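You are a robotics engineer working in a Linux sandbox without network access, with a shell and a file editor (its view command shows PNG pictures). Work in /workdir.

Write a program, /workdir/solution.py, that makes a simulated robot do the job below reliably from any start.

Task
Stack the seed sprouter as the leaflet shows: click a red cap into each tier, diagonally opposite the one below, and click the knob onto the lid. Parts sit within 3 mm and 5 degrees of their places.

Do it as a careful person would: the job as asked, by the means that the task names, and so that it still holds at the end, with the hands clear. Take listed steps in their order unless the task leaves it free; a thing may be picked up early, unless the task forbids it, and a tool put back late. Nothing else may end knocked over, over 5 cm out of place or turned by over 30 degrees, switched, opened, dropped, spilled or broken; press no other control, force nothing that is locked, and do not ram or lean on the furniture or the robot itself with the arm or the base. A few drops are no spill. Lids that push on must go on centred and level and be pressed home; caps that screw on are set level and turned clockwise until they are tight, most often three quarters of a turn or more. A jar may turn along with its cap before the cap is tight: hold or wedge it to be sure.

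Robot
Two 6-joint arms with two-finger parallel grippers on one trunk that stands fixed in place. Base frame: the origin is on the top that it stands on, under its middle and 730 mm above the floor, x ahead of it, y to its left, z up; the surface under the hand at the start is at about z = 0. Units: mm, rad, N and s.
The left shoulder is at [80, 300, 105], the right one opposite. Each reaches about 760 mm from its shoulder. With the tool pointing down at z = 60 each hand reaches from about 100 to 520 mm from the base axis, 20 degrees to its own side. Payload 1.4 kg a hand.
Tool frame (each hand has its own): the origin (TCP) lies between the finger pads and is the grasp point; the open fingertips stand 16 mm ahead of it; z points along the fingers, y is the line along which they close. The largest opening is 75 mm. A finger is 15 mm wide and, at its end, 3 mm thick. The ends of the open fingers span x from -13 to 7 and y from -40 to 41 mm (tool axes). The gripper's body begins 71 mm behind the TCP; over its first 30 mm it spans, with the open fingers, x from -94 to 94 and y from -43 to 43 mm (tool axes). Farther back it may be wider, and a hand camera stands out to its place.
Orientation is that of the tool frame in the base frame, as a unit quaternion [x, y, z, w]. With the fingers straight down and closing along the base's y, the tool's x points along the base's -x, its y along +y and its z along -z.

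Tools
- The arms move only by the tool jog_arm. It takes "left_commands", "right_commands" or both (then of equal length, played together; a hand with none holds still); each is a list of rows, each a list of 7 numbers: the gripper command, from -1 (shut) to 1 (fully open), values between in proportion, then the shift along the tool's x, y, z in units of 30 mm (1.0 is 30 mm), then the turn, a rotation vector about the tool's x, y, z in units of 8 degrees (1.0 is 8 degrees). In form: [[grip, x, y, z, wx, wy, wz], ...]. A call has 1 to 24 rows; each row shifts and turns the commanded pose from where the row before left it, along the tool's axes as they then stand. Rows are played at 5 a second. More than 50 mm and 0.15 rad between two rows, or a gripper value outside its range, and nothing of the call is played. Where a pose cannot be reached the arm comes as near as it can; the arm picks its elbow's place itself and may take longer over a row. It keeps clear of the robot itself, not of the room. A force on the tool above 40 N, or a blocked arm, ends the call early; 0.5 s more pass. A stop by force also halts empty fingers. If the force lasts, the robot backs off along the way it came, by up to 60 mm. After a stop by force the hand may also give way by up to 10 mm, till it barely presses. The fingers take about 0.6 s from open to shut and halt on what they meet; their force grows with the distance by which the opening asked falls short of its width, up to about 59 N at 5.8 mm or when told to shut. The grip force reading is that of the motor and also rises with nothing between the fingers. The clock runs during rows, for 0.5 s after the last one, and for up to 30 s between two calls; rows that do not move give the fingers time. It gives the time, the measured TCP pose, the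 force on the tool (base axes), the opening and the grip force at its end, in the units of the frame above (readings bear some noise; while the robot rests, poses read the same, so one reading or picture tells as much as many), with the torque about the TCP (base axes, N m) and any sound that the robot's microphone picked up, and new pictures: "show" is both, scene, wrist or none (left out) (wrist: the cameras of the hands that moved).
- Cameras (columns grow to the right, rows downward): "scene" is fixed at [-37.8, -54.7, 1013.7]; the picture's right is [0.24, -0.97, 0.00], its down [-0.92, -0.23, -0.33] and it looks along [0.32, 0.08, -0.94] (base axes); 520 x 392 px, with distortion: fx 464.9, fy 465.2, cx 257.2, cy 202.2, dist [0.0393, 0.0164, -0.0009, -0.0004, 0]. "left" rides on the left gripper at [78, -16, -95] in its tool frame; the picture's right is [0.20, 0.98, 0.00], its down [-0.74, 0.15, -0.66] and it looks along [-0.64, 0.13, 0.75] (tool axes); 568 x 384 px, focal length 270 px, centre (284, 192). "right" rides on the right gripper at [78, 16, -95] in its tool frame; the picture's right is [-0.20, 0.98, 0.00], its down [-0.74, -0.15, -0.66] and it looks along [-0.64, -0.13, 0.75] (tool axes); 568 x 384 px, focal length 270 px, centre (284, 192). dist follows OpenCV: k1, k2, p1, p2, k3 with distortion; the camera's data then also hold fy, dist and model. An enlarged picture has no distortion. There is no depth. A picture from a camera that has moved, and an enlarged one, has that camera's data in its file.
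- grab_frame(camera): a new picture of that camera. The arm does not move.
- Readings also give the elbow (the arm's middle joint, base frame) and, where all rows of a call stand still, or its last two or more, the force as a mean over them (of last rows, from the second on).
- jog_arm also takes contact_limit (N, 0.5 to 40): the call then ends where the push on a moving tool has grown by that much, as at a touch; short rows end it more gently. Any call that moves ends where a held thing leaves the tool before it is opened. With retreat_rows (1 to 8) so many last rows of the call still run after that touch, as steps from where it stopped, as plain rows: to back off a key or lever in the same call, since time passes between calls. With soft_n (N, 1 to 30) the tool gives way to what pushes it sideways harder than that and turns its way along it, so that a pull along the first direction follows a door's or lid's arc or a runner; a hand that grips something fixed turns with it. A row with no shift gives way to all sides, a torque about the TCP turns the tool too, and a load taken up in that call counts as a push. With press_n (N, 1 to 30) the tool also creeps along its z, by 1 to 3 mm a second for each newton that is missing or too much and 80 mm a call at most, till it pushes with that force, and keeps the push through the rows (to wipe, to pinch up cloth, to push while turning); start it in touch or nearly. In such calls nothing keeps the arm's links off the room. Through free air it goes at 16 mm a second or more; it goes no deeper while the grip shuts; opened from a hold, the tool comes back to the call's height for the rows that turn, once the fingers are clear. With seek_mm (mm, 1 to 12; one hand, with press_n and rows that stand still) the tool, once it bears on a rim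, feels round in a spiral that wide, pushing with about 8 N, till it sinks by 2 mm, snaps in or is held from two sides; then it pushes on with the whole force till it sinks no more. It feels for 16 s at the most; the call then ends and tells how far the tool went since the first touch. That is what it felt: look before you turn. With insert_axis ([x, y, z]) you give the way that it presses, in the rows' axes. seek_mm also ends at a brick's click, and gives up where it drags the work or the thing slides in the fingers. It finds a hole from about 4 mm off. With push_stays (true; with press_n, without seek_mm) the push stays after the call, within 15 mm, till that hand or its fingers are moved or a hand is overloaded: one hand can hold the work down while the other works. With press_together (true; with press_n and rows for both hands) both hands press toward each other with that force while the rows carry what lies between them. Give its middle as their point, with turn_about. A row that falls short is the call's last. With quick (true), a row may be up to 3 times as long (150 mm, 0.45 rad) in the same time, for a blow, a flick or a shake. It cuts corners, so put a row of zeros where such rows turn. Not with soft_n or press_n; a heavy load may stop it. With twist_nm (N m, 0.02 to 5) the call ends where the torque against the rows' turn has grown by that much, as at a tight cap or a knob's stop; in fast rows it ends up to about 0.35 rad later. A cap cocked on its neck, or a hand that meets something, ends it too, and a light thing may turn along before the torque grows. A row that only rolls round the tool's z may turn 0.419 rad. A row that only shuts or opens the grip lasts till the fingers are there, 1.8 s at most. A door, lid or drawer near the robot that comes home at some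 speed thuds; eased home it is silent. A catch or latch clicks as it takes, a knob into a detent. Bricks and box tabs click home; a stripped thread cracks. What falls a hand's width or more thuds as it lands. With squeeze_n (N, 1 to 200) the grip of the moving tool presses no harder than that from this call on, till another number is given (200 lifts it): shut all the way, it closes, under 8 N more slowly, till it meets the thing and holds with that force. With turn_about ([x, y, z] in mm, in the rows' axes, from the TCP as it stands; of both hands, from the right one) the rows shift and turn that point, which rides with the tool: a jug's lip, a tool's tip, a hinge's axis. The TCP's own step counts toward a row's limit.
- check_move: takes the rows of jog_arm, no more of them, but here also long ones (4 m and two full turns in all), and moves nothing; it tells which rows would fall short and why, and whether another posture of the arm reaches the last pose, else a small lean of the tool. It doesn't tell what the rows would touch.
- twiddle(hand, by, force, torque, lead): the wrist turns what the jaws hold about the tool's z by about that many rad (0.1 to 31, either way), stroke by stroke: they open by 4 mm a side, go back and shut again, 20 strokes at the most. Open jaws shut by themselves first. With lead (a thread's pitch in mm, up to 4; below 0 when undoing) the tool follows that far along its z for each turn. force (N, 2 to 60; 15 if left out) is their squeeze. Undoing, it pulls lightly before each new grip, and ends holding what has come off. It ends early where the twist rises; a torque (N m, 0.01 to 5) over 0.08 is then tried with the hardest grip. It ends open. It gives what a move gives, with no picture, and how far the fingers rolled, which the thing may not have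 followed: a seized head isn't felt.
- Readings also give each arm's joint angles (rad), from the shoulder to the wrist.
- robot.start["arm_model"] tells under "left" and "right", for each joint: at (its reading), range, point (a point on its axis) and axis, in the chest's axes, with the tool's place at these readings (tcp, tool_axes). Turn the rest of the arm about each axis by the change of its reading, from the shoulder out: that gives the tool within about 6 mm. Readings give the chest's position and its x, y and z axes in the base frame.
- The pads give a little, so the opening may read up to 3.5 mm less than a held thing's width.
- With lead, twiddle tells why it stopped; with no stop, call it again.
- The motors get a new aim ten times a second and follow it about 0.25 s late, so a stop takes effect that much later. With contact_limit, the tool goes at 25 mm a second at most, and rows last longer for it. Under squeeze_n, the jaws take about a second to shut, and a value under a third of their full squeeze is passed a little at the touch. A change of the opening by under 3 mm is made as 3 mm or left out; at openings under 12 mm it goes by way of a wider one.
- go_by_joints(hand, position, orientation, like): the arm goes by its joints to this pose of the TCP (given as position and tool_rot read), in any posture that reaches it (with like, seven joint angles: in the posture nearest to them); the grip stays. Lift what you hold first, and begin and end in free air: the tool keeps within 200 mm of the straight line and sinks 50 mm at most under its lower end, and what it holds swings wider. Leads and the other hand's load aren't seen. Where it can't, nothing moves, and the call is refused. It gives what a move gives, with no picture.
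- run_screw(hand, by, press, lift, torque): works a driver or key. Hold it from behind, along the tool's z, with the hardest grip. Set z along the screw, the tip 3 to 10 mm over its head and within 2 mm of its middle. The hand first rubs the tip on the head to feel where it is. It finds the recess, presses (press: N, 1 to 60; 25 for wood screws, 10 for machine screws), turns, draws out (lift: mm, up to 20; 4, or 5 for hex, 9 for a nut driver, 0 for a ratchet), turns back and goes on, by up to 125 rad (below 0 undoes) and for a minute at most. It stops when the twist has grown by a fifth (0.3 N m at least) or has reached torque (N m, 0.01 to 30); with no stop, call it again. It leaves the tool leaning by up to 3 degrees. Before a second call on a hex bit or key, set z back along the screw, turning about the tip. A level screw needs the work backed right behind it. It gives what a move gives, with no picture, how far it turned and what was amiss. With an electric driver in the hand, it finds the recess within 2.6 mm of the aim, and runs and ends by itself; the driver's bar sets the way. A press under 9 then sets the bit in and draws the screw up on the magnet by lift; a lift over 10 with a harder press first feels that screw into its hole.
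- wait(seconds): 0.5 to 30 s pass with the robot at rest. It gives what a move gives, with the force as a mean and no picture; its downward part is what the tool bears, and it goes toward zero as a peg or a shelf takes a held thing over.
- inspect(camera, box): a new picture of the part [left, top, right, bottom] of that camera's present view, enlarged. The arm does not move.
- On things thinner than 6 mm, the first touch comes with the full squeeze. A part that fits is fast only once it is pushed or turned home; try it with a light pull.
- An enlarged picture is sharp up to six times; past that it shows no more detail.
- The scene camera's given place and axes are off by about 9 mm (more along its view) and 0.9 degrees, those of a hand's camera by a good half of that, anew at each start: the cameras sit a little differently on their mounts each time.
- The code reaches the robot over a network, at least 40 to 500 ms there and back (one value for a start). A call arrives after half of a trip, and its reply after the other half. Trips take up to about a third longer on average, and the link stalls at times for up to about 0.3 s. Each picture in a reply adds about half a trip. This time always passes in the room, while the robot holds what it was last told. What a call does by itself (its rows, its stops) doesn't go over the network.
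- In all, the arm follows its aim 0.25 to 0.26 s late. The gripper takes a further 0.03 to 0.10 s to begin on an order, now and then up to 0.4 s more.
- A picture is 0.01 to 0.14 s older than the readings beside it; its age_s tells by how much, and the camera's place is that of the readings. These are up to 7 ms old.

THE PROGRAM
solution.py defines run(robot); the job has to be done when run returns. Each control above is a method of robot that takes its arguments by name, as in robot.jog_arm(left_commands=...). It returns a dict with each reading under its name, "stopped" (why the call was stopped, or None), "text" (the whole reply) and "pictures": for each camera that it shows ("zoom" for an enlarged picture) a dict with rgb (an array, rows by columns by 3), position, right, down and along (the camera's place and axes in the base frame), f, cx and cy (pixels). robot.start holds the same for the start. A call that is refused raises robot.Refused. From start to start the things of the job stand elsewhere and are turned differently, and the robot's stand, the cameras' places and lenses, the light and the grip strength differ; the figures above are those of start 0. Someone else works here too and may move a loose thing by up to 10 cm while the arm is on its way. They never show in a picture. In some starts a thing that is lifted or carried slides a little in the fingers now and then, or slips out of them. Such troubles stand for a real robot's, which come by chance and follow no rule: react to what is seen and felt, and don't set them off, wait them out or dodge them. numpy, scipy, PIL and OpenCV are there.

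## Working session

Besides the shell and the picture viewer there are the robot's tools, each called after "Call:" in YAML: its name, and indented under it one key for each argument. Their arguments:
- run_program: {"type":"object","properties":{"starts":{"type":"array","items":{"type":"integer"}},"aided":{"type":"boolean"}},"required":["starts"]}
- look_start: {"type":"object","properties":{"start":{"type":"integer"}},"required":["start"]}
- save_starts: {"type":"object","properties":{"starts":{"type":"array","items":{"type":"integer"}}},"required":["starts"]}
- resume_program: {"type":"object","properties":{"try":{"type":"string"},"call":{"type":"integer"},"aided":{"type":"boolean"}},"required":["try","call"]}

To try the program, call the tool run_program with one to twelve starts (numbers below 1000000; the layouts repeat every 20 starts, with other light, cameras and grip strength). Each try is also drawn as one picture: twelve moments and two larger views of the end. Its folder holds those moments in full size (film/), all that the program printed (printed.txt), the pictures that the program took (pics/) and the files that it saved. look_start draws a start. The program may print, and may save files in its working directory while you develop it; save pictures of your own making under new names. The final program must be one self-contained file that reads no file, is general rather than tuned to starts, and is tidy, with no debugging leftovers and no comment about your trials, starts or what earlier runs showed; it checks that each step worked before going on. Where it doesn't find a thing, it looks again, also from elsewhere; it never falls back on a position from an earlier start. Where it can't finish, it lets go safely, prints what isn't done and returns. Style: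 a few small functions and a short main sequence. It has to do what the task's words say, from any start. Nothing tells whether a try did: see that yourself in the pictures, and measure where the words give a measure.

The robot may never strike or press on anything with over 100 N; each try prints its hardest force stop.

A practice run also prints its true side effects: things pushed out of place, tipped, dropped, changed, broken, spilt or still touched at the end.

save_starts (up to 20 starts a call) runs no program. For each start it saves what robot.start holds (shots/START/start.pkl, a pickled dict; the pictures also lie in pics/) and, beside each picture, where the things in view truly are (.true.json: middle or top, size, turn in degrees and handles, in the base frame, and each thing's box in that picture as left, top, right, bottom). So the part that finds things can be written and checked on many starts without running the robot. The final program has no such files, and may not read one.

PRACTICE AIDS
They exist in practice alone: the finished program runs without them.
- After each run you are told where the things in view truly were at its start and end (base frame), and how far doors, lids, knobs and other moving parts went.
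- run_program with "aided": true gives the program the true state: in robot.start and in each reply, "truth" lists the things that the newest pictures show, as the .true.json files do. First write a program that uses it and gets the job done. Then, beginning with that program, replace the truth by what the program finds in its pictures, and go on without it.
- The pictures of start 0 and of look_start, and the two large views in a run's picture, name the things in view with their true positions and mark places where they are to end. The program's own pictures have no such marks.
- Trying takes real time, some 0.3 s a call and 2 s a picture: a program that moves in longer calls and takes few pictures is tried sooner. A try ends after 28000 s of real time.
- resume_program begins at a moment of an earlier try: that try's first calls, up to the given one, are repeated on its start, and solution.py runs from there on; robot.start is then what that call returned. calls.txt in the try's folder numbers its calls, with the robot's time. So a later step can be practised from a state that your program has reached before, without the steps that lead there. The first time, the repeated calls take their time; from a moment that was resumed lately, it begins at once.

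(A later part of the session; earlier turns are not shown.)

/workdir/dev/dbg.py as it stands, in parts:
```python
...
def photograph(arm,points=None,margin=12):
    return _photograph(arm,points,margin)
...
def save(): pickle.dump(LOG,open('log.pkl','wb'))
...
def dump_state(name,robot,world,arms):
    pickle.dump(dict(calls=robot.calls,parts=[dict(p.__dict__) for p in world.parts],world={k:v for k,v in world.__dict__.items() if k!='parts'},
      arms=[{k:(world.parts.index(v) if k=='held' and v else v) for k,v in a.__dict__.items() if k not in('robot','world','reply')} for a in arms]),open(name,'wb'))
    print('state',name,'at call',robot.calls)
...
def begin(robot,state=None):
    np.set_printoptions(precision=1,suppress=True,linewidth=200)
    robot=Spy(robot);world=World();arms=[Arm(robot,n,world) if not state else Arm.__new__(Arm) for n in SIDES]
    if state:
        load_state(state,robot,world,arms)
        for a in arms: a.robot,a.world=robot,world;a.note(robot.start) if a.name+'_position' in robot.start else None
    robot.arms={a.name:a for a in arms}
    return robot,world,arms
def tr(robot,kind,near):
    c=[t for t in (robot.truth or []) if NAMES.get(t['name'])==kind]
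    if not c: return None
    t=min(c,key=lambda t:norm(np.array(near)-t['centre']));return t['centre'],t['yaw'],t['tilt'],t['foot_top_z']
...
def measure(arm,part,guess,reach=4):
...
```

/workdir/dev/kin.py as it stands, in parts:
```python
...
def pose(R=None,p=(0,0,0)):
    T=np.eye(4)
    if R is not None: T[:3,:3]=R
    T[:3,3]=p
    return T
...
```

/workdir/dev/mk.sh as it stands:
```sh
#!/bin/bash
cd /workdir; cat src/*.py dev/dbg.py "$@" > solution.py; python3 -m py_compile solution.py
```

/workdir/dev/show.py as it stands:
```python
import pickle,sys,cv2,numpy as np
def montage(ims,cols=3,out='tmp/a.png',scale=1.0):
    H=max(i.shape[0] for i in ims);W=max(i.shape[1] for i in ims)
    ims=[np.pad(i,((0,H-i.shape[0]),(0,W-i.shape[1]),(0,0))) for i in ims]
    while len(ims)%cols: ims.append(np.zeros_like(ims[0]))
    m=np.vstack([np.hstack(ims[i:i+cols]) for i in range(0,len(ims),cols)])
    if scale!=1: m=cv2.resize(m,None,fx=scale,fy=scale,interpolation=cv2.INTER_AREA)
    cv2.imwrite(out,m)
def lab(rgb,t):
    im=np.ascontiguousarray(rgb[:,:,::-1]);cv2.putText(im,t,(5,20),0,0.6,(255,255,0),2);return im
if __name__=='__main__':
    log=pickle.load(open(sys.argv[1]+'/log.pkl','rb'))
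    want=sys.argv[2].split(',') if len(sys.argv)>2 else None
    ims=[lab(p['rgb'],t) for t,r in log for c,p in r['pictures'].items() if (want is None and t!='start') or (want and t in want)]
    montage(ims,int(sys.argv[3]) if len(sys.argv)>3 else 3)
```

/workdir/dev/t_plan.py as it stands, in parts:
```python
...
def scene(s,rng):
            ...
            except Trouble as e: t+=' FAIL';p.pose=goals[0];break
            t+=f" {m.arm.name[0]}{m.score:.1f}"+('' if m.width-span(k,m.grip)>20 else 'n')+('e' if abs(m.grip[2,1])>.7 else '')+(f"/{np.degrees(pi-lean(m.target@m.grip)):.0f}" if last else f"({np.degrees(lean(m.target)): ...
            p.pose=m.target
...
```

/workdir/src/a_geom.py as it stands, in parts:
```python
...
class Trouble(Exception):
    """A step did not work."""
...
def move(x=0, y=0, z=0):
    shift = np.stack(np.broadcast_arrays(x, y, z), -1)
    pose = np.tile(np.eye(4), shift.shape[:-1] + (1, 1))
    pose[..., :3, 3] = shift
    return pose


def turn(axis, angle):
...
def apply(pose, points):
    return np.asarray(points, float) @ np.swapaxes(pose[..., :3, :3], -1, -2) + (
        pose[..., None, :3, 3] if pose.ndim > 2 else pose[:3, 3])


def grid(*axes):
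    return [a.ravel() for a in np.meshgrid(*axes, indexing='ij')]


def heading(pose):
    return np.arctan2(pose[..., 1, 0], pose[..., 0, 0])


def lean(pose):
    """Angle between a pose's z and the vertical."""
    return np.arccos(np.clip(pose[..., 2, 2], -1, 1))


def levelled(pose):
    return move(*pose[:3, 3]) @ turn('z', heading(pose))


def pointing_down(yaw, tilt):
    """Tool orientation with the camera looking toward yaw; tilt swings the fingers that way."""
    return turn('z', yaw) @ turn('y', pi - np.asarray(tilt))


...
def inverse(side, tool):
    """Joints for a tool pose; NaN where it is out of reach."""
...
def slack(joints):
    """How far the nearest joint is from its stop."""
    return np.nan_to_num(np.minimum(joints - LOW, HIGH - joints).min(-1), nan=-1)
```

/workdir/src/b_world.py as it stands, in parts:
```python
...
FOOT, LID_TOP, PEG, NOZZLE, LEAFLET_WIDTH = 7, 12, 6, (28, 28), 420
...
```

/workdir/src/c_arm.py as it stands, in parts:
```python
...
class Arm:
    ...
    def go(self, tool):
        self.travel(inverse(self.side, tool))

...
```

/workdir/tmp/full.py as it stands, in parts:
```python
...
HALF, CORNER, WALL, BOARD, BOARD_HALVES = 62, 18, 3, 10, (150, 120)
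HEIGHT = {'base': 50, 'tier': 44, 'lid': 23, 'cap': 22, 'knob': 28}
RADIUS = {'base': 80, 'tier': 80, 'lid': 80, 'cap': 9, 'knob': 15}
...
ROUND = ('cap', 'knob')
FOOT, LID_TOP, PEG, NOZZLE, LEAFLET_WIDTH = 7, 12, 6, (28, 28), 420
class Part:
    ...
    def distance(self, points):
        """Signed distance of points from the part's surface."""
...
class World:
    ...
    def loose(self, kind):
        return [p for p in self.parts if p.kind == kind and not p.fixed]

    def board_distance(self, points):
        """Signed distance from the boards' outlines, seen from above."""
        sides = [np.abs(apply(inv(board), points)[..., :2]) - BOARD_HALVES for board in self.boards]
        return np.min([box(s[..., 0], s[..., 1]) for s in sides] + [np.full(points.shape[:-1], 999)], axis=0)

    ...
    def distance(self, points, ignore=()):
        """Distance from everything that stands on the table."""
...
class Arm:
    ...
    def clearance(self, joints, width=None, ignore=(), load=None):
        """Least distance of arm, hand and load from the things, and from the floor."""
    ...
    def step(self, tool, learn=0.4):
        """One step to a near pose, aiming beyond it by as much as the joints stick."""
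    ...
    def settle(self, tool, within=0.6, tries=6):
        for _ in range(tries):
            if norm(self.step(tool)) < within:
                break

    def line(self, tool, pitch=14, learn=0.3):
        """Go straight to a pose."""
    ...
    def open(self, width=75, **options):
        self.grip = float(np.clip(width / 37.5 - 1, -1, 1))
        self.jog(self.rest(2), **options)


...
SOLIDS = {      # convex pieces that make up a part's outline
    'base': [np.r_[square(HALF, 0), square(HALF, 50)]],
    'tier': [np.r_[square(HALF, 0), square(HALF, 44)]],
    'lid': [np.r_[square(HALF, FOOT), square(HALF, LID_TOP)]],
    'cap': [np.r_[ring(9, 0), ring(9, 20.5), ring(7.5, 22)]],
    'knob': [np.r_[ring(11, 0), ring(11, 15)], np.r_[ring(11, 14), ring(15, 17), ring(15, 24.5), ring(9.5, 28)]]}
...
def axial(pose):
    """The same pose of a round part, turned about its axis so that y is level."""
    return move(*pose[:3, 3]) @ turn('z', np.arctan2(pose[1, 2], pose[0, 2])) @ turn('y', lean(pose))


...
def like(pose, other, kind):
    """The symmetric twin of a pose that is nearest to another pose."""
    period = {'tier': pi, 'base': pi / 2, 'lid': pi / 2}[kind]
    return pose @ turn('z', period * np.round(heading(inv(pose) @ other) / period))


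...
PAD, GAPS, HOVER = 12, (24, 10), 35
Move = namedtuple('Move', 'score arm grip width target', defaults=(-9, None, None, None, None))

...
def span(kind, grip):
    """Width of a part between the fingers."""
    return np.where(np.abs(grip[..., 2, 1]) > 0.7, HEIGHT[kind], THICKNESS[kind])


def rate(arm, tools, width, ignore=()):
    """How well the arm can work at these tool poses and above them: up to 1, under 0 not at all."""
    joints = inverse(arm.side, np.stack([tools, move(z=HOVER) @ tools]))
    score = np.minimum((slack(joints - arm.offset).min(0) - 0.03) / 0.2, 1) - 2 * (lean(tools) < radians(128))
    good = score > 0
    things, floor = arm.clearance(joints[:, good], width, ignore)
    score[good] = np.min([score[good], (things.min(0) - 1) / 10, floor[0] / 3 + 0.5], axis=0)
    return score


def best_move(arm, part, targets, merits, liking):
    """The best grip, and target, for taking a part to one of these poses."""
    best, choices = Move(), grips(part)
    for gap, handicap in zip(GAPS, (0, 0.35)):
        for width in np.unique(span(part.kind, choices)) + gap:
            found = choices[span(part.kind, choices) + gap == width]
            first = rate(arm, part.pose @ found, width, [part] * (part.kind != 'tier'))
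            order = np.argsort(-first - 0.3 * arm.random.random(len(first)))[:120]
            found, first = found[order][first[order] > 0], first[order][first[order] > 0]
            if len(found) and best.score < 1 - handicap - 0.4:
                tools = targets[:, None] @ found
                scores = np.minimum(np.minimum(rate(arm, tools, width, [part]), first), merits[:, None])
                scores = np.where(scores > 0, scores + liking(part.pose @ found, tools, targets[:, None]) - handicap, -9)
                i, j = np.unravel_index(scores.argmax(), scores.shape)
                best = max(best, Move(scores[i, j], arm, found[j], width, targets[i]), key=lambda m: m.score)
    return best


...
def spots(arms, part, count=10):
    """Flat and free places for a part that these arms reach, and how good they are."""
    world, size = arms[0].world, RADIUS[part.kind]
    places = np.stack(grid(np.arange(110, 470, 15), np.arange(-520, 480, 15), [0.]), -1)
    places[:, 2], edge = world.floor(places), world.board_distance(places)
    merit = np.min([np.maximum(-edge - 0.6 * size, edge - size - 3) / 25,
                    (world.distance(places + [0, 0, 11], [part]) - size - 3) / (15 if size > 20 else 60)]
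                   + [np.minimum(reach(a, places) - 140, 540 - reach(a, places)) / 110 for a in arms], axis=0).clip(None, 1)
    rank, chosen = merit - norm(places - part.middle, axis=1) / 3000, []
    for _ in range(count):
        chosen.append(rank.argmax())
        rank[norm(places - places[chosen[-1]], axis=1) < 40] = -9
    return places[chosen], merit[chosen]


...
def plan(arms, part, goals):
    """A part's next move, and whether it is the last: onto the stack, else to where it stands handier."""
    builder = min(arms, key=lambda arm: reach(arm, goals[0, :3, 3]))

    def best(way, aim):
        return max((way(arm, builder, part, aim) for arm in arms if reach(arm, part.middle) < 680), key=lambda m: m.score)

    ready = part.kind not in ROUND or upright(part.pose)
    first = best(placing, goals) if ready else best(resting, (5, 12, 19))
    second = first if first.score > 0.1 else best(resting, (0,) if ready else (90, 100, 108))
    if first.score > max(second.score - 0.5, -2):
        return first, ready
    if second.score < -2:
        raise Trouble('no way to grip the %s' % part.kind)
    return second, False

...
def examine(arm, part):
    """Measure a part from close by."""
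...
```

```bash
cd /workdir; cat > src/g_plan.py <<'E'

# ---------------------------------------------------------------- choosing grips

THICKNESS = {'tier': WALL, 'lid': 2 * PEG, 'cap': 18, 'knob': 30}
GRIP_Z = {'tier': 26, 'lid': LID_TOP + 6.5, 'cap': 13, 'knob': 20}
PAD, WIDE, NARROW, HOVER = 12, 24, 10, 35
Move = namedtuple('Move', 'score arm grip width target', defaults=(-9, None, None, None, None))


def upright(pose):
    return lean(pose) < radians(12)


def spins(count):
    return turn('z', np.arange(count) * 2 * pi / count)


def slant(tools):
    return pi - lean(tools)


def grips(kind, pose):
    """Tool poses, in a part's frame, in which the fingers can hold it."""
    origin, tilts = move(z=GRIP_Z[kind]), radians(np.arange(-180, 180, 4))
    if kind == 'tier':
        wall, flip, tilt = grid(np.arange(4) * pi / 2, (0, pi), radians(np.arange(-40, 41, 5)))
        found = origin @ turn('z', wall) @ move(y=HALF - WALL / 2) @ pointing_down(flip, tilt)
    elif abs(pose[2, 2]) > 0.95:
        found = origin @ pointing_down(*grid(radians(np.arange(0, 360, 15)), tilts))
    else:
        found = pointing_down(*grid((0, pi), tilts))
        ends = move(z=HEIGHT[kind] / 2) @ turn('x', pi / 2) @ found[::2]
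        found = np.r_[origin @ found, ends[np.abs((pose @ ends)[:, 2, 1]) < 0.3]]
    return found[slant(pose @ found) < radians(51)] @ move(z=-PAD)


def span(kind, grip):
    """Width of a part between the fingers."""
    return np.where(np.abs(grip[..., 2, 1]) > 0.7, HEIGHT[kind], THICKNESS[kind])


def rate(arm, tools, width, ignore=()):
    """How well the arm can work at these tool poses and above them: up to 1, under 0 not at all."""
    joints = inverse(arm.side, np.stack([tools, move(z=HOVER) @ tools]))
    score = np.minimum((slack(joints - arm.offset).min(0) - 0.03) / 0.15, 1) - 2 * (slant(tools) > radians(51))
    good = score > 0
    things, floor = arm.clearance(joints[:, good], width, ignore)
    score[good] = np.min([score[good], things.min(0) / 7, floor[0] / 3 + 0.5], axis=0)
    return score


def best_move(arm, part, targets, merits):
    """The best grip, and target, for taking a part to one of these poses."""
    best, choices = Move(), grips(part.kind, part.pose)
    for gap, handicap in ((WIDE, 0), (NARROW, 0.35)):
        for width in np.unique(span(part.kind, choices)):
            found = choices[span(part.kind, choices) == width]
            first = rate(arm, part.pose @ found, width + gap, [part] * (part.kind != 'tier'))
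            found, first = found[first > 0], first[first > 0]
            if len(found) and best.score < 0.7 - handicap:
                tools = targets[:, None] @ found
                scores = np.minimum(rate(arm, tools, width + NARROW, [part]), first)
                scores = np.where(scores > 0, scores + merits[:, None] - 1 - handicap, -9) - 0.2 * (
                    slant(tools) + slant(part.pose @ found))
                i, j = np.unravel_index(scores.argmax(), scores.shape)
                best = max(best, Move(scores[i, j], arm, found[j], width + gap, targets[i]), key=lambda m: m.score)
    return best


def reach(arm, places):
    return norm(places[..., :2] - [60, 300 * arm.side], axis=-1)


def spots(arms, part, count=12):
    """Flat and free places for a part that these arms reach, and how good they are."""
    world, size = arms[0].world, RADIUS[part.kind]
    places = np.stack(grid(np.arange(110, 470, 15), np.arange(-520, 480, 15), [0.]), -1)
    places[:, 2], edge = world.floor(places), world.board_distance(places)
    merit = np.min([np.maximum(-edge - 0.6 * size, edge - size - 3) / 25,
                    (world.distance(places + [0, 0, 11], [part]) - size - 3) / (15 if size > 20 else 50)]
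                   + [np.minimum(reach(a, places) - 130, 600 - reach(a, places)) / 120 for a in arms], axis=0).clip(None, 1)
    merit -= norm(places - part.middle, axis=1) / 3000
    rank, chosen = merit.copy(), []
    while len(chosen) < count and rank.max() > 0:
        chosen.append(rank.argmax())
        rank[norm(places - places[chosen[-1]], axis=1) < 45] = 0
    return places[chosen], merit[chosen]


def resting(arm, part, leans, next_arm, next_grips):
    """The best way to set a part down at one of these leans, so that next_arm can take it by one of next_grips."""
    places, merits = spots([arm, next_arm], part)
    if not len(places) or not len(next_grips):
        return Move()
    tilts = turn('y', radians([90 * round(leans[0] / 90), *leans]))
    tilts[:, 2, 3] = -apply(tilts, np.concatenate(SOLIDS[part.kind]))[..., 2].min(1)
    targets = move(*places.T)[:, None, None] @ spins(18)[:, None] @ tilts
    onward = rate(next_arm, targets[:, :, :1] @ next_grips, THICKNESS[part.kind] + WIDE, [part]).max(-1)
    merits = np.minimum(merits[:, None], onward)[..., None] - radians(np.subtract(leans, leans[0]))
    usable = np.broadcast_to(onward[..., None] > 0, merits.shape)
    return best_move(arm, part, targets[:, :, 1:][usable], merits[usable]) if usable.any() else Move()


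def plan(arms, part, goals):
    """A part's next move, and whether it is the last: onto the stack, else to where it stands handier."""
    kind, near = part.kind, [arm for arm in arms if reach(arm, part.middle) < 680]
    limit = 480 if kind in ROUND else 620
    merit = {arm: np.clip((limit - reach(arm, goals[0, :3, 3])) / 100, -1, 1) for arm in arms}
    builders = [arm for arm in arms if merit[arm] > min(0.3, max(merit.values()) - 0.1)]

    def best(moves):
        return max([Move(), *moves], key=lambda m: m.score)

    def last_grips(arm):
        found = grips(kind, np.eye(4))
        if kind != 'tier':
            found = found[np.abs(found[:, 1, 1] - 1) < 1e-6]
        return found[rate(arm, goals[:, None] @ found, THICKNESS[kind] + NARROW, [part]).max(0) > 0.1]

    def handing(leans):
        return best(resting(arm, part, leans, builder, last_grips(builder)) for arm in near for builder in builders)

    ready = kind not in ROUND or upright(part.pose)
    if ready:
        first = best(best_move(arm, part, goals, np.full(len(goals), merit[arm])) for arm in near if arm in builders)
        second = first if first.score > 0.2 else handing((0,))
    else:
        first = handing((5, 12, 19))
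        steep = move(z=GRIP_Z[kind]) @ np.array([pointing_down(0, radians(-44)), pointing_down(pi, radians(56))]) @ move(z=-PAD)
        second = first if first.score > 0 else best(resting(arm, part, (90, 100, 108), arm, steep) for arm in near)
    if first.score > max(second.score - 0.7, -3):
        return first, ready
    if second.score < -3:
        raise Trouble('no way to grip the %s' % kind)
    return second, False
E
cat > tmp/t.py <<'E'
exec(open('/workdir/dev/lib.py').read())
L=turn('y',pi/2)
for g in (pointing_down(0,radians(-44)),pointing_down(pi,radians(56)),pointing_down(0,radians(56)),pointing_down(pi,radians(-44))):
    print('lying tilt',np.degrees(np.arcsin(-(L@g)[2,0])),np.degrees(slant(L@g)),'at lean 12',np.degrees(np.arcsin(-(turn('y',radians(12))@g)[2,0])))
E
python3 tmp/t.py
```

```text
lying tilt -46.0 134.0 at lean 12 -56.00000000000002
lying tilt 33.99999999999999 146.0 at lean 12 68.0
lying tilt -33.99999999999999 34.0 at lean 12 44.000000000000014
lying tilt 46.0 45.999999999999986 at lean 12 -32.000000000000014
```

```bash
cd /workdir; python3 - <<'E'
p='/workdir/src/g_plan.py';s=open(p).read()
s=s.replace("np.array([pointing_down(0, radians(-44)), pointing_down(pi, radians(56))])","pointing_down([0, pi], radians([60, -46]))")
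open(p,'w').write(s)
E
grep -n "steep =" src/g_plan.py
(OMP_NUM_THREADS=1 python3 dev/t_plan.py 0 1 2 3 4 5 6 7 8 9 > tmp/p1.txt 2>&1 &) ; OMP_NUM_THREADS=1 timeout 560 python3 dev/t_plan.py 10 11 12 13 14 15 16 17 18 19 > tmp/p2.txt 2>&1; sleep 20; cat tmp/p1.txt tmp/p2.txt
```

```text
129:        steep = move(z=GRIP_Z[kind]) @ pointing_down([0, pi], radians([60, -46])) @ move(z=-PAD)
0 23s tier: r1.0/0 | cap: r0.6(12) r0.9/0 | tier: r0.9/15 | cap: r0.7(5) r0.8/4 | tier: l0.8/25 | cap: l0.7(5) l1.0(0) l1.0(0) l1.0(0) l1.0(0) | lid: r0.8/24 | knob: r0.8/28
1 31s tier: r1.0/0 | cap: l1.0(90) l0.6(12) l1.0(0) l1.0(0) l1.0(0) | tier: r0.9/10 | cap: l1.0(90) l0.6(12) l1.0(0) l1.0(0) l1.0(0) | tier: l0.8/25 | cap: r0.7(5) r0.6/12 | lid: r0.8/24 | knob: r0.8/24
2 3s tier: r1.0/0 | cap: l0.2n(12) l0.9/0 | tier: l0.9/10 | cap: r0.2(90) r0.7(5) r0.7/8 | tier: l0.9/20 | cap: l0.7(5) l0.6/16 | lid: r0.8/24 | knob: r0.8/24
3 3s tier: r1.0/0 | cap: l0.9(90) l0.6(12) r0.8/0 | tier: r0.9/20 | cap: r0.5n(90) r0.6(12) r0.8/4 | tier: r0.8/35 | cap: l0.5(19) r0.6/12 | lid: r0.8/24 | knob: r0.8/24
4 3s tier: r1.0/0 | cap: r0.7(5) r0.8/4 | tier: l1.0(0) l0.8/25 | cap: l0.6(12) r0.8/4 | tier: r0.9/15 | cap: r0.5(19) r0.6/12 | lid: r0.8/24 | knob: r0.8/24
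5 4s tier: r1.0/0 | cap: r0.9e(90) r0.7(5) r0.6/12 | tier: l0.9/15 | cap: l0.5(19) l0.3/12 | tier: l0.8/25 | cap: l1.0(90) l0.7(5) l0.5/16 | lid: r0.8/24 | knob: r0.8/24
6 2s tier: r1.0/0 | cap: r0.7(5) r0.9/0 | tier: r0.9/10 | cap: l0.7(5) r0.7/8 | tier: l0.5/35 | cap: r0.7(5) r0.6/12 | lid: r0.8/24 | knob: r0.8/24
7 4s tier: r1.0/0 | cap: r0.8(90) r0.6(5) r0.7/4 | tier: r0.9/10 | cap: r0.7(5) r0.7/8 | tier: r0.1/30 | cap: r1.0(90) r0.6(12) r0.6/12 | lid: r0.8/24 | knob: r0.8/28
8 17s tier: r1.0/0 | cap: r0.4n(90) r0.7(5) r0.8/0 | tier: l0.7/15 | cap: l0.7(5) l0.5/12 | tier: l1.0(0) l0.9/20 | cap: l1.0(90) l0.7(5) l1.0(0) l1.0(0) l1.0(0) | lid: r0.8/24 | knob: r0.8/24
10 3s tier: r1.0/0 | cap: r0.6n(90) r0.7(5) r0.8/0 | tier: r0.9/10 | cap: l0.6(12) r0.7/8 | tier: l1.0(0) r0.8/25 | cap: l0.7(5) r0.6/12 | lid: r0.8/28 | knob: r0.8/32
11 2s tier: r1.0/0 | cap: l0.7(5) r0.8/0 | tier: r0.9/15 | cap: l0.6(5) r0.8/4 | tier: r0.9/20 | cap: r1.0(90) r0.7(5) r0.6/12 | lid: r0.8/24 | knob: r0.8/28
12 2s tier: l1.0/0 | cap: FAIL | tier: r0.9/10 | cap: l0.5(19) l0.7/8 | tier: l0.9/20 | none | lid: r0.8/24 | knob: r0.8/24
13 3s tier: l0.9/10 | cap: l0.4(19) r0.9/0 | tier: r0.9/10 | cap: l0.9(90) l0.6(5) l0.2/12 | tier: l1.0(0) l0.8/25 | cap: r1.0(90) r0.6(12) r0.6/12 | lid: r0.8/24 | knob: r0.8/24
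14 19s tier: r1.0/0 | cap: r0.5(19) r0.9/0 | tier: l0.9/10 | cap: l0.1n(19) l0.7/8 | tier: l0.9/20 | cap: l0.7(5) l1.0(0) l1.0(0) l1.0(0) l1.0(0) | lid: r0.8/24 | knob: FAIL
15 16s tier: r1.0/0 | cap: l0.5(19) l0.3/8 | tier: l0.9/20 | cap: r0.8(90) r0.7(5) r0.3/12 | tier: l1.0(0) l0.8/25 | cap: l-0.4ne(90) l0.7(5) l1.0(0) l1.0(0) l1.0(0) | lid: r0.8/24 | knob: r0.8/28
16 4s tier: r1.0/0 | cap: r0.2(5) r0.9/0 | tier: l0.9/15 | cap: l0.1n(19) l0.7/8 | tier: l0.8/25 | cap: l0.9e(90) l0.6(12) l0.6/16 | lid: r0.8/24 | knob: r0.7(5) r0.8/24
17 2s tier: r1.0/0 | cap: r0.7(5) r0.9/0 | tier: r0.3/0 | cap: l0.5(19) r0.7/8 | tier: r0.9/15 | cap: l0.5(19) r0.6/12 | lid: r0.8/24 | knob: r0.2(19) r0.8/24
18 2s tier: r1.0/0 | cap: r0.5(12) r0.6/12 | tier: r0.9/10 | cap: r0.6(5) r0.8/4 | tier: r0.8/30 | cap: l0.9e(90) l0.7(5) r0.6/16 | lid: r0.8/24 | knob: r0.8/28
19 17s tier: r1.0/0 | cap: r0.6(12) r0.9/0 | tier: r0.2/0 | cap: l1.0(90) l0.6(12) l1.0(0) l1.0(0) l1.0(0) | tier: l0.8/30 | cap: l0.9(0) r0.6/12 | lid: r0.8/24 | knob: r0.8/28
```

```bash
cd /workdir; python3 - <<'E'
p='/workdir/src/g_plan.py';s=open(p).read()
a=s.index("def resting(")
s=s[:a]+'''def resting(arm, part, leans, next_arm, next_grips, next_scores):
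    """The best way to set a part down at one of these leans, so that next_arm can go on with one of next_grips."""
    places, merits = spots([arm, next_arm], part)
    if not len(places) or not len(next_grips):
        return Move()
    tilts = turn('y', radians([90 * round(leans[0] / 90), *leans]))
    tilts[:, 2, 3] = -apply(tilts, np.concatenate(SOLIDS[part.kind]))[..., 2].min(1)
    targets = move(*places.T)[:, None, None] @ spins(18)[:, None] @ tilts
    onward = rate(next_arm, targets[:, :, :1] @ next_grips, THICKNESS[part.kind] + WIDE, [part])
    onward = np.minimum(merits[:, None], np.minimum(onward, next_scores).max(-1))
    merits = onward[..., None] - radians(np.subtract(leans, leans[0]))
    return best_move(arm, part, targets[onward > 0, 1:].reshape(-1, 4, 4), merits[onward > 0].ravel())


def plan(arms, part, goals):
    """A part's next move, and whether it is the last: onto the stack, else to where it stands handier."""
    kind, near = part.kind, [arm for arm in arms if reach(arm, part.middle) < 680]
    merit = {arm: min(((480 if kind in ROUND else 620) - reach(arm, goals[0, :3, 3])) / 100, 1) for arm in arms}
    merit = {arm: value - min(max(merit.values()) - 1, 0) for arm, value in merit.items()}

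    def best(moves):
        return max([Move(), *moves], key=lambda m: m.score)

    def last_grips(arm):
        found = grips(kind, np.eye(4))
        if kind != 'tier':
            found = found[found[:, 1, 1] > 0.999]
        scores = np.minimum(rate(arm, goals[:, None] @ found, THICKNESS[kind] + NARROW, [part]).max(0), merit[arm])
        return arm, found[scores > 0], scores[scores > 0]

    def handing(leans):
        return best(resting(arm, part, leans, *last_grips(builder)) for arm in near for builder in arms)

    ready = kind not in ROUND or upright(part.pose)
    if ready:
        first = best(best_move(arm, part, goals, np.full(len(goals), merit[arm])) for arm in near if merit[arm] > 0)
        second = first if first.score > 0.4 else handing((0,))
    else:
        first = handing((5, 12, 19))
        steep = move(z=GRIP_Z[kind]) @ pointing_down([0, pi], radians([60, -46])) @ move(z=-PAD)
        second = first if first.score > -0.2 else best(resting(arm, part, (90, 100, 108), arm, steep, 1) for arm in near)
    if first.score > max(second.score - (0.4 if ready else 1), -3):
        return first, ready
    if second.score < -3:
        raise Trouble('no way to grip the %s' % kind)
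    return second, False
'''
s=s.replace("if len(found) and best.score < 0.7 - handicap:","if len(found) and len(targets) and best.score < 0.7 - handicap:")
open(p,'w').write(s)
E
cat > tmp/t.py <<'E'
import sys;sys.argv=['x'];__name__='m'
exec(open('/workdir/dev/t_plan.py').read())
for s,k in ((12,'cap'),(14,'knob')):
    w,arms=scene(s,np.random.default_rng(s))
    for p in w.loose(k):
        print(s,p.middle,np.degrees([lean(p.pose),heading(axial(p.pose))]))
        for a in arms:
            if reach(a,p.middle)>500: continue
            G=grips(k,p.pose);T=p.pose@G;r=rate(a,T,THICKNESS[k]+24,[p]);J=inverse(a.side,T);th,fl=a.clearance(J,THICKNESS[k]+24,[p])
            print(a.name,reach(a,p.middle),'best',r.max(),'max slant',np.degrees(slant(T[r>0])).max() if (r>0).any() else None)
            if r.max()<=0:
                for t,j,x,f,g in zip(T,J,th,fl,G): 
                    if slack(j)>0: print(np.degrees([heading(t),np.arcsin(-t[2,0])]).round(),'%.2f %.1f %.1f'%(slack(j),x,f),abs(g[2,1])>.7)
E
OMP_NUM_THREADS=1 python3 tmp/t.py 2>&1 | head -70
```

```text
12 [428. 239.  19.] [ 90.  100.6]
left 373.02144710458674 best 1.0 max slant 37.99999999999998
12 [ 149. -331.    9.] [90.   19.71]
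right 94.2443632266673 best -0.09646598028415407 max slant None
[-160.  -50.] 0.25 -28.9 -33.1 False
[-160.  -46.] 0.28 -23.2 -25.7 False
[-160.  -42.] 0.31 -15.4 -18.3 False
[-160.  -38.] 0.34 -15.1 -10.9 False
[-160.  -34.] 0.36 -16.0 -3.5 False
[-160.  -30.] 0.39 -19.4 -0.5 False
[-160.  -26.] 0.41 -22.6 1.6 False
[-160.  -22.] 0.43 -25.5 3.6 False
[-160.  -18.] 0.45 -27.7 4.2 False
[-160.  -14.] 0.47 -29.2 4.3 False
[-160.  -10.] 0.48 -29.5 4.5 False
[-160.   -6.] 0.48 -28.6 4.7 False
[-160.   -2.] 0.45 -26.4 4.9 False
[-160.    2.] 0.42 -23.1 4.8 False
[-160.    6.] 0.40 -18.8 4.5 False
[-160.   10.] 0.37 -15.4 4.2 False
[-160.   14.] 0.35 -18.9 3.8 False
[-160.   18.] 0.33 -21.6 3.6 False
[-160.   22.] 0.31 -26.1 3.3 False
[-160.   26.] 0.29 -30.0 3.0 False
[-160.   30.] 0.28 -32.9 2.8 False
[-160.   34.] 0.27 -34.8 2.5 False
[-160.   38.] 0.25 -35.6 2.3 False
[-160.   42.] 0.18 -35.6 2.2 False
[ 20. -50.] 0.24 -35.1 -23.1 False
[ 20. -46.] 0.22 -33.8 -15.7 False
[ 20. -42.] 0.21 -33.7 -8.3 False
[ 20. -38.] 0.20 -33.1 -0.9 False
[ 20. -34.] 0.20 -32.3 3.7 False
[ 20. -30.] 0.20 -36.0 3.8 False
[ 20. -26.] 0.21 -38.7 3.9 False
[ 20. -22.] 0.22 -39.8 4.0 False
[ 20. -18.] 0.23 -43.7 4.2 False
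[ 20. -14.] 0.25 -46.9 4.3 False
[ 20. -10.] 0.25 -49.2 4.5 False
[20. -6.] 0.25 -53.5 4.7 False
[20. -2.] 0.09 -56.5 4.9 False
[110. -46.] 0.31 -24.8 -16.1 True
[110. -38.] 0.36 -26.9 -10.3 True
[110. -30.] 0.41 -26.5 -0.5 True
[110. -22.] 0.44 -15.9 3.2 True
[110. -14.] 0.47 -8.6 3.9 True
[110.  -6.] 0.46 -10.1 4.7 True
[110.   2.] 0.41 -7.5 4.8 True
[110.  10.] 0.37 -17.5 4.2 True
[110.  18.] 0.34 -26.2 3.6 True
[110.  26.] 0.32 -32.6 3.0 True
[110.  34.] 0.28 -35.7 2.5 True
[110.  42.] 0.02 -35.7 2.2 True
[-70. -50.] 0.32 -34.5 -23.1 True
[-70. -42.] 0.29 -27.9 -8.3 True
[-70. -34.] 0.27 -27.6 3.7 True
[-70. -26.] 0.26 -31.9 3.9 True
[-70. -18.] 0.27 -36.2 4.2 True
[-70. -10.] 0.29 -42.5 4.5 True
[-70.  -2.] 0.29 -44.5 4.9 True
[-70.   6.] 0.05 -44.3 4.5 True
14 [ 448. -127.   14.] [180.   164.97]
right 424.82113883374495 best 1.0 max slant 47.99999999999999
```

```bash
cd /workdir; cat > tmp/t.py <<'E'
import sys;sys.argv=['x'];__name__='m'
exec(open('/workdir/dev/t_plan.py').read())
w,arms=scene(14,np.random.default_rng(14));p=w.loose('knob')[0];a=arms[1];k='knob'
G=grips(k,p.pose);r=rate(a,p.pose@G,54,[p]);T=p.pose@G
for t,g,x in zip(T,G,r):
    if x>0 and slant(t)>radians(31): print(np.degrees([heading(t),np.arcsin(-t[2,0])]).round(),round(x,2),g[:3,1].round(2),end=' ; ')
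steep = move(z=GRIP_Z[k]) @ pointing_down([0, pi], radians([60, -46])) @ move(z=-PAD)
print();print(resting(a,p,(90,100,108),a,steep,1))
E
OMP_NUM_THREADS=1 python3 tmp/t.py 2>&1 | cut -c1-2500
```

```text
[165.  32.] 1.0 [0. 1. 0.] ; [165.  36.] 0.98 [0. 1. 0.] ; [165.  40.] 0.86 [0. 1. 0.] ; [165.  44.] 0.59 [0. 1. 0.] ; [165.  48.] 0.41 [0. 1. 0.] ; [150.  32.] 1.0 [-0.26  0.97  0.  ] ; [150.  36.] 0.59 [-0.26  0.97  0.  ] ; [150.  40.] 0.18 [-0.26  0.97  0.  ] ; [135.  32.] 1.0 [-0.5   0.87  0.  ] ; [135.  36.] 0.98 [-0.5   0.87  0.  ] ; [135.  40.] 0.92 [-0.5   0.87  0.  ] ; [135.  44.] 0.86 [-0.5   0.87  0.  ] ; [135.  48.] 0.82 [-0.5   0.87  0.  ] ; [120.  32.] 1.0 [-0.71  0.71  0.  ] ; [120.  36.] 0.98 [-0.71  0.71  0.  ] ; [120.  40.] 0.92 [-0.71  0.71  0.  ] ; [120.  44.] 0.86 [-0.71  0.71  0.  ] ; [120.  48.] 0.82 [-0.71  0.71  0.  ] ; [105.  32.] 0.13 [-0.87  0.5   0.  ] ; [ 90. -32.] 0.24 [-0.97  0.26  0.  ] ; [-30. -36.] 0.67 [ 0.26 -0.97  0.  ] ; [-30. -32.] 0.6 [ 0.26 -0.97  0.  ] ; [-45. -36.] 1.0 [ 0.5  -0.87  0.  ] ; [-45. -32.] 1.0 [ 0.5  -0.87  0.  ] ; [-60.  32.] 0.44 [ 0.71 -0.71  0.  ] ; [-60.  36.] 0.16 [ 0.71 -0.71  0.  ] ; [-60. -36.] 1.0 [ 0.71 -0.71  0.  ] ; [-60. -32.] 1.0 [ 0.71 -0.71  0.  ] ; [-75.  32.] 1.0 [ 0.87 -0.5   0.  ] ; [-75.  36.] 0.98 [ 0.87 -0.5   0.  ] ; [-75.  40.] 0.47 [ 0.87 -0.5   0.  ] ; [-90.  32.] 1.0 [ 0.97 -0.26  0.  ] ; [-90.  36.] 0.98 [ 0.97 -0.26  0.  ] ; [-90.  40.] 0.92 [ 0.97 -0.26  0.  ] ; [-105.   32.] 1.0 [ 1. -0.  0.] ; [-105.   36.] 0.98 [ 1. -0.  0.] ; [-105.   40.] 0.92 [ 1. -0.  0.] ; [-105.   44.] 0.86 [ 1. -0.  0.] ; [-120.   32.] 1.0 [0.97 0.26 0.  ] ; [-120.   36.] 0.98 [0.97 0.26 0.  ] ; [-120.   40.] 0.92 [0.97 0.26 0.  ] ; [-120.   44.] 0.86 [0.97 0.26 0.  ] ; [-165.   32.] 1.0 [0.5  0.87 0.  ]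 ; [-165.   36.] 0.98 [0.5  0.87 0.  ] ; [-165.   40.] 0.92 [0.5  0.87 0.  ] ; [-165.   44.] 0.86 [0.5  0.87 0.  ] ; [-165.   48.] 0.82 [0.5  0.87 0.  ] ; [180.  32.] 1.0 [0.26 0.97 0.  ] ; [180.  36.] 0.98 [0.26 0.97 0.  ] ; [180.  40.] 0.92 [0.26 0.97 0.  ] ; [180.  44.] 0.86 [0.26 0.97 0.  ] ; [180.  48.] 0.82 [0.26 0.97 0.  ] ; 
Move(score=-9, arm=None, grip=None, width=None, target=None)
```

```bash
cd /workdir; python3 - <<'E'
p='/workdir/src/g_plan.py';s=open(p).read()
a=s.index("def grips(");b=s.index("def rate(")
s=s[:a]+'''def grips(kind, pose):
    """Tool poses, in a part's frame, in which the fingers can hold it."""
    if kind == 'tier':
        wall, flip, tilt = grid(np.arange(4) * pi / 2, (0, pi), radians(np.arange(-40, 41, 5)))
        found = turn('z', wall) @ move(y=HALF - WALL / 2) @ pointing_down(flip, tilt)
    else:
        found = pointing_down(*grid(radians(np.arange(0, 360, 15 if kind == 'lid' else 180)), radians(np.arange(-180, 180, 4))))
    return move(z=GRIP_Z[kind]) @ found[slant(pose @ found) < radians(51)] @ move(z=-PAD)


def rough_grips(part):
    """Grips from any side, for a small part in a tight place; it turns as the fingers shut."""
    yaw, tilt, sway = grid(radians(np.arange(0, 360, 10)), radians(np.arange(-30, 31, 10)), radians(np.arange(-24, 25, 8)))
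    return inv(part.pose) @ move(*part.middle) @ pointing_down(yaw, tilt) @ turn('x', sway) @ move(z=2 - PAD)


'''+s[b:]
a=s.index("def best_move(");b=s.index("def reach(")
s=s[:a]+'''def best_move(arm, part, targets, merits, rough=False):
    """The best grip, and target, for taking a part to one of these poses."""
    kind, best = part.kind, Move()
    starts = part.pose @ spins(24 if kind in ROUND and abs(part.pose[2, 2]) > 0.95 and not rough else 1)
    choices = rough_grips(part) if rough else grips(kind, part.pose)
    thickness = 1.2 * HEIGHT[kind] if rough else THICKNESS[kind]
    for gap, handicap in ((WIDE, 0), (NARROW, 0.35)):
        first = rate(arm, starts[:, None] @ choices, thickness + gap, [part] * (kind != 'tier'))
        usable = np.argsort(-first.max(0))[:min((first.max(0) > 0).sum(), 40 if rough else 400)]
        if len(usable) and len(targets) and best.score < 0.7 - handicap:
            found, start = choices[usable], starts[first.argmax(0)[usable]]
            tools = targets[:, None] @ found
            scores = np.minimum(rate(arm, tools, thickness + NARROW, [part]), first.max(0)[usable])
            scores = np.where(scores > 0, scores + merits[:, None] - 1 - handicap - 0.4 * rough, -9)
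            scores -= 0.2 * (slant(tools) + slant(start @ found))
            i, j = np.unravel_index(scores.argmax(), scores.shape)
            if scores[i, j] > best.score:
                best = Move(scores[i, j], arm, start[j], found[j], thickness + gap, targets[i], rough)
    return best


'''+s[b:]
s=s.replace("'score arm grip width target', defaults=(-9, None, None, None, None))","'score arm start grip width target rough', defaults=[-9] + [None] * 6)")
s=s.replace("def resting(arm, part, leans, next_arm, next_grips, next_scores):","def resting(arm, part, leans, next_arm, next_grips, next_scores, rough=False):")
s=s.replace("merits[onward > 0].ravel())","merits[onward > 0].ravel(), rough)")
s=s.replace("""        if kind != 'tier':
            found = found[found[:, 1, 1] > 0.999]
""","")
s=s.replace("""        second = first if first.score > -0.2 else best(resting(arm, part, (90, 100, 108), arm, steep, 1) for arm in near)
""","""        second = first if first.score > -0.2 else best(
            resting(arm, part, (90, 100, 108), arm, steep, 1, rough) for arm in near for rough in (False, True))
""")
s=s.replace("    for gap, handicap in ((WIDE, 0), (NARROW, 0.35)):\n        first","    for gap, handicap in ((WIDE, 0), (NARROW, 0.35)):\n        first")
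s=s.replace("""    return move(z=GRIP_Z[kind]) @ found[slant(pose @ found) < radians(51)] @ move(z=-PAD)""","""    return move(z=GRIP_Z[kind]) @ found[slant(pose @ found) < radians(51)] @ move(z=-PAD)""")
open(p,'w').write(s)
p='/workdir/dev/t_plan.py';s=open(p).read()
s=s.replace("('' if m.width-span(k,m.grip)>20 else 'n')+('e' if abs(m.grip[2,1])>.7 else '')","('R%d'%m.width if m.rough else '' if m.width-THICKNESS[k]>20 else 'n')")
open(p,'w').write(s)
E
(OMP_NUM_THREADS=1 python3 dev/t_plan.py 0 1 2 3 4 5 6 7 8 9 > tmp/p1.txt 2>&1 &) ; OMP_NUM_THREADS=1 timeout 560 python3 dev/t_plan.py 10 11 12 13 14 15 16 17 18 19 > tmp/p2.txt 2>&1; sleep 15; cat tmp/p1.txt tmp/p2.txt
```

```text
0 4s tier: r1.0/0 | cap: r0.5(12) r0.9/0 | tier: r0.9/15 | cap: r0.5(5) r0.8/4 | tier: l0.8/25 | cap: l0.4(5) r0.6/12 | lid: r0.8/24 | knob: r0.8/28
1 8s tier: r1.0/0 | cap: l1.0(90) l0.5(12) r0.9/0 | tier: r0.9/10 | cap: l1.0(90) l0.3(12) r0.6/12 | tier: l0.8/25 | cap: r0.4(5) r0.6/12 | lid: r0.8/24 | knob: r0.8/24
2 6s tier: r1.0/0 | cap: l0.1n(12) l0.9/0 | tier: l0.9/10 | cap: r0.5R50(90) r0.5(5) r0.7/8 | tier: l0.9/20 | cap: l0.4(5) r0.6/12 | lid: r0.8/24 | knob: r0.8/24
3 5s tier: r1.0/0 | cap: l0.9(90) l0.4(12) r0.8/0 | tier: r0.9/20 | cap: r0.6R50(90) r0.4(12) r0.8/4 | tier: r0.8/35 | cap: l0.2(19) r0.6/12 | lid: r0.8/24 | knob: r0.8/24
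4 4s tier: r1.0/0 | cap: l0.6(5) r0.9/0 | tier: l1.0(0) l0.8/25 | cap: l0.4(12) r0.8/4 | tier: r0.9/15 | cap: r0.2(19) r0.6/12 | lid: r0.8/24 | knob: r0.8/24
5 7s tier: r1.0/0 | cap: r0.5R50(90) r0.5(5) l0.8/0 | tier: l0.9/15 | cap: l0.3(19) r0.8/4 | tier: l0.8/25 | cap: l1.0(90) l0.4(5) l0.5/16 | lid: r0.8/24 | knob: r0.8/24
6 2s tier: r1.0/0 | cap: r0.6(5) r0.9/0 | tier: r0.9/10 | cap: l0.5(5) r0.8/4 | tier: l0.5/35 | cap: r0.4(5) r0.6/12 | lid: r0.8/24 | knob: r0.8/24
7 7s tier: r1.0/0 | cap: r0.8(90) l0.4(5) r0.7/4 | tier: r0.9/10 | cap: r0.5(5) r0.8/4 | tier: r0.8(0) r0.9/20 | cap: r1.0(90) r0.3(12) r0.6/12 | lid: r0.8/24 | knob: r0.8/28
8 8s tier: r1.0/0 | cap: r0.4R50(90) r0.5(5) r0.9/0 | tier: l0.7/15 | cap: l0.5(5) r0.7/8 | tier: l1.0(0) l0.9/20 | cap: l1.0(90) l0.4(5) r0.6/16 | lid: r0.8/24 | knob: r0.8/24
9 4s tier: r1.0/0 | cap: r-0.0n(12) r0.6/12 | tier: r0.7/10 | cap: l0.3(19) r0.8/4 | tier: l1.0(0) r0.8/35 | cap: l0.4(5) r0.6/16 | lid: r0.8/24 | knob: r0.8/28
10 5s tier: r1.0/0 | cap: r0.6n(90) r0.5(5) r0.8/0 | tier: r0.9/10 | cap: l0.4(12) r0.7/8 | tier: l1.0(0) r0.8/25 | cap: l0.4(5) r0.6/12 | lid: r0.8/28 | knob: r0.8/32
11 4s tier: r1.0/0 | cap: l0.5(5) r0.8/0 | tier: r0.9/15 | cap: l0.5(5) r0.8/4 | tier: r0.9/20 | cap: r1.0(90) r0.4(5) r0.6/12 | lid: r0.8/24 | knob: r0.8/28
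12 4s tier: l1.0/0 | cap: r-0.8R36(90) r0.6(5) r0.9/0 | tier: r0.9/10 | cap: l0.3(19) l0.7/8 | tier: l0.9/20 | none | lid: r0.8/24 | knob: r0.8/24
13 7s tier: l0.9/10 | cap: l0.3(19) r0.9/0 | tier: r0.9/10 | cap: l0.9(90) l0.4(5) r0.7/8 | tier: l1.0(0) l0.8/25 | cap: r1.0(90) r0.3(12) r0.6/12 | lid: r0.8/24 | knob: r0.8/24
14 6s tier: r1.0/0 | cap: r0.4(19) r0.9/0 | tier: l0.9/10 | cap: l-0.0n(19) r0.7/8 | tier: l0.9/20 | cap: l0.4(5) r0.6/12 | lid: r0.8/24 | knob: r0.5(100) r0.7(5) r0.8/24
15 8s tier: r1.0/0 | cap: l0.2(19) r0.9/0 | tier: l0.9/20 | cap: r0.8(90) r0.4(5) r0.6/12 | tier: l1.0(0) l0.8/25 | cap: l0.6R50(90) l0.4(5) r0.6/16 | lid: r0.8/24 | knob: r0.8/28
16 7s tier: r1.0/0 | cap: r0.1(5) r0.9/0 | tier: l0.9/15 | cap: l-0.1n(19) l0.7/8 | tier: l0.8/25 | cap: l0.6R50(90) l0.3(12) r0.6/12 | lid: r0.8/24 | knob: r0.7(5) r0.8/24
17 4s tier: r1.0/0 | cap: r0.6(5) r0.9/0 | tier: r0.8(0) r0.9/10 | cap: l0.3(19) r0.8/4 | tier: r0.9/15 | cap: l0.2(19) r0.6/12 | lid: r0.8/24 | knob: r0.2(19) r0.8/24
18 5s tier: r1.0/0 | cap: r0.2(12) r0.6/12 | tier: r0.9/10 | cap: r0.5(5) r0.8/4 | tier: r0.8/30 | cap: l0.6(90) l0.3(12) r0.6/16 | lid: r0.8/24 | knob: r0.8/28
19 6s tier: r1.0/0 | cap: r0.5(12) r0.9/0 | tier: l0.9(0) r0.9/10 | cap: l1.0(90) l0.4(12) r0.8/4 | tier: l0.8/30 | cap: l0.7(0) r0.6/12 | lid: r0.8/24 | knob: r0.8/28
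```

```bash
cd /workdir; cat > src/i_handle.py <<'E'

# ---------------------------------------------------------------- handling

SQUEEZE = {'tier': 30, 'lid': 40, 'cap': 40, 'knob': 40}


def check_grip(arm):
    if arm.width < 0.6 * THICKNESS[arm.held.kind]:
        raise Trouble('the fingers do not hold the %s' % arm.held.kind)


def check_hold(arm):
    """Measure how the part sits in the fingers."""
    check_grip(arm)
    pose = measure(arm, arm.held, arm.tool @ arm.hold)
    if pose is None:
        raise Trouble('the %s has shifted in the fingers' % arm.held.kind)
    arm.hold = inv(arm.tool) @ pose


def pick(part, how):
    arm, part.pose = how.arm, how.start
    arm.open(how.width)
    arm.go(move(z=HOVER) @ part.pose @ how.grip)
    pose = measure(arm, part, part.pose)
    if pose is None:
        raise Trouble('the %s is not where it was' % part.kind)
    part.pose, tool = pose, pose @ how.grip
    arm.line(tool)
    arm.settle(tool)
    arm.open(0, squeeze_n=SQUEEZE[part.kind])
    arm.held, arm.hold = part, inv(arm.tool) @ pose
    arm.line(move(z=HOVER) @ tool)
    check_grip(arm)


def lower(arm, tool, beyond=7):
    """Come straight down to a pose until something bears the hand; gives the height above the pose."""
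    arm.line(move(z=7) @ tool)
    arm.settle(move(z=7) @ tool, 0.5)
    for z in np.arange(4, -beyond - 1, -2.5):
        short = arm.step(move(z=z) @ tool, 0)[2]
        if short > 4:
            break
    return z + short


def release(arm):
    """Let go where the hand is, and rise."""
    part, tool = arm.held, arm.tool
    arm.step(tool, 0)
    part.pose, arm.held = tool @ arm.hold, None
    arm.open(arm.width + NARROW + 2)
    arm.line(move(z=HOVER) @ tool)


def set_down(how):
    arm, tool = how.arm, how.target @ how.grip
    arm.go(move(z=HOVER) @ tool)
    check_grip(arm)
    print('rest', lower(arm, tool))
    release(arm)
E
cat >> dev/dbg.py <<'E'
def say(m,last,part):
    print('PLAN',part.kind,m.arm.name,'%.2f'%m.score,'last' if last else 'lean %.0f'%np.degrees(lean(m.target)),'rough' if m.rough else '','w',m.width,'from',part.middle,'to',m.target[:3,3],'tilts %.0f %.0f'%tuple(-np.degrees(np.arcsin([(m.start@m.grip)[2,0],(m.target@m.grip)[2,0]]))))
E
cat > dev/e11.py <<'E'
def run(robot):
    robot,world,arms=begin(robot,'/workdir/runs/017_start42/s1.pkl')
    try:
        a=arms[1];base=world.loose('base')[0];tier=a.held
        T=like(levelled(base.pose)@move(z=42),a.tool@a.hold,'base')
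        print('rest',lower(a,T@inv(a.hold)));release(a);tier.pose=measure(a,tier,tier.pose);tier.fixed=True
        cap=min(world.loose('cap'),key=lambda p:p.pose[1,3])
        for n in range(4):
            print(examine(a,cap),cap.middle,np.degrees([lean(cap.pose),heading(cap.pose)]),tr(robot,'cap',cap.middle))
            goals=levelled(tier.pose)@move(*NOZZLE,3)@spins(24)
            m,last=plan([a],cap,goals);say(m,last,cap)
            pick(cap,m);measure(a,cap,a.tool@a.hold)
            if last: break
            set_down(m)
        a.go(move(z=50)@m.target@m.grip);a.line(move(z=25)@m.target@m.grip)
        measure(a,cap,a.tool@a.hold);print(measure(a,tier,tier.pose))
        photograph(a,apply(tier.pose@move(*NOZZLE,20),SOLIDS['cap'][0]),20)
        dump_state('s2.pkl',robot,world,arms)
    finally: save()
E
dev/mk.sh dev/e11.py
```

```text
(no output)
```

Call:
resume_program:
  try: "017_start42"
  call: 176
  aided: true

```text
start 42: the program ran to its end; ended at 564 s after 116 calls; force stops 0; side effects: sp cap is still touched; picture: runs/019_start42/film.png
truly, at the start (base frame, mm): sprouter base middle [245.0, -25.0, 25.0], turned 151.0 degrees; sprouting tier middle [268.0, 252.0, 32.0], turned -90.0 degrees; sprouting tier middle [422.0, 252.0, 32.0], turned -90.0 degrees; sprouting tier middle [270.0, -266.0, 32.0], turned -90.0 degrees; sprouter lid middle [485.0, -312.0, 22.0], turned -103.0 degrees; siphon cap middle [172.0, 329.0, 9.0], turned 55.0 degrees; siphon cap middle [428.0, 379.0, 19.0], turned -54.0 degrees; siphon cap middle [179.0, -381.0, 9.0], turned 111.0 degrees; sprouter knob middle [327.0, -433.0, 24.0], turned 63.0 degrees; sprouter tray board middle [345.0, 300.0, 5.0], turned -90.0 degrees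; sprouter lid board middle [347.0, -314.0, 5.0], turned -90.0 degrees; leaflet middle [610.0, 0.0, 133.0], turned -90.0 degrees
truly, at the end (base frame, mm): sprouter base middle [245.0, -24.0, 25.0], turned 151.0 degrees; sprouting tier middle [268.0, 252.0, 32.0], turned -90.0 degrees; sprouting tier middle [403.0, 293.0, 32.0], turned -90.0 degrees; sprouting tier middle [245.0, -23.0, 65.0], turned 61.0 degrees; sprouter lid middle [485.0, -312.0, 22.0], turned -103.0 degrees; siphon cap middle [172.0, 329.0, 9.0], turned 55.0 degrees; siphon cap middle [426.0, 378.0, 19.0], turned -142.0 degrees; siphon cap middle [235.0, 14.0, 83.0], turned -30.0 degrees; sprouter knob middle [327.0, -433.0, 24.0], turned 63.0 degrees; sprouter tray board middle [345.0, 300.0, 5.0], turned -90.0 degrees; sprouter lid board middle [347.0, -314.0, 5.0], turned -90.0 degrees; leaflet middle [610.0, 0.0, 133.0], turned -90.0 degrees
rest 0.5967428153278291
  [190 #0] run tier share 0.98 [-0.4 -0.5  0.2  0.6 -0.1 -0.1] w 14.7
True [ 182.9 -382.9   10.8] [ 91.  111.1] ([179.0, -381.0, 9.0], 111.0, 90, [0.0, 18.0])
PLAN cap right 0.56 lean 90 rough w 50.4 from [ 182.9 -382.9   10.8] to [ 245. -475.    9.] tilts 0 0
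  [199 #3] pick cap share 0.93 [ 0.7 -1.5 -0.6  0.1 -1.1 -0.2] w 50.7
  [213 #4] run cap share 0.92 [ 2.4 -3.  -2.6  0.  -0.5  0.1] w 21.4
rest -0.1207944368803453
True [ 244.7 -462.5   10.4] [ 89.1 118.5] ([240.0, -459.0, 9.0], 29.0, 90, [-4.0, 22.0])
PLAN cap right 0.46 lean 5  w 42 from [ 244.7 -462.5   10.4] to [ 245.  -475.     0.8] tilts 45 -39
  [241 #7] pick cap share 0.76 [ 1.4 -1.4  0.6  0.  -1.  -0. ] w 41.5
  [250 #8] run cap share 0.73 [ 1.8 -2.6 -1.6 -0.6 -1.1  0. ] w 16.6
rest -0.5722277916770224
True [ 249.  -475.5   10.7] [  0.8 -12.3] ([245.0, -471.0, 11.0], -134.0, 0, [0.0, 22.0])
PLAN cap right 0.75 last  w 42 from [ 249.  -475.5   10.7] to [239.9  14.6  47. ] tilts 1 0
  [273 #11] pick cap share 0.99 [-0.1  1.3  1.3 -0.2  0.8 -0.2] w 41.7
  [285 #12] run cap share 1.11 None w 16.6
  [290 #13] run cap share 1.09 None w 16.6
  [291 #14] run tier share 0.47 None w 16.6
None
state s2.pkl at call 292
```

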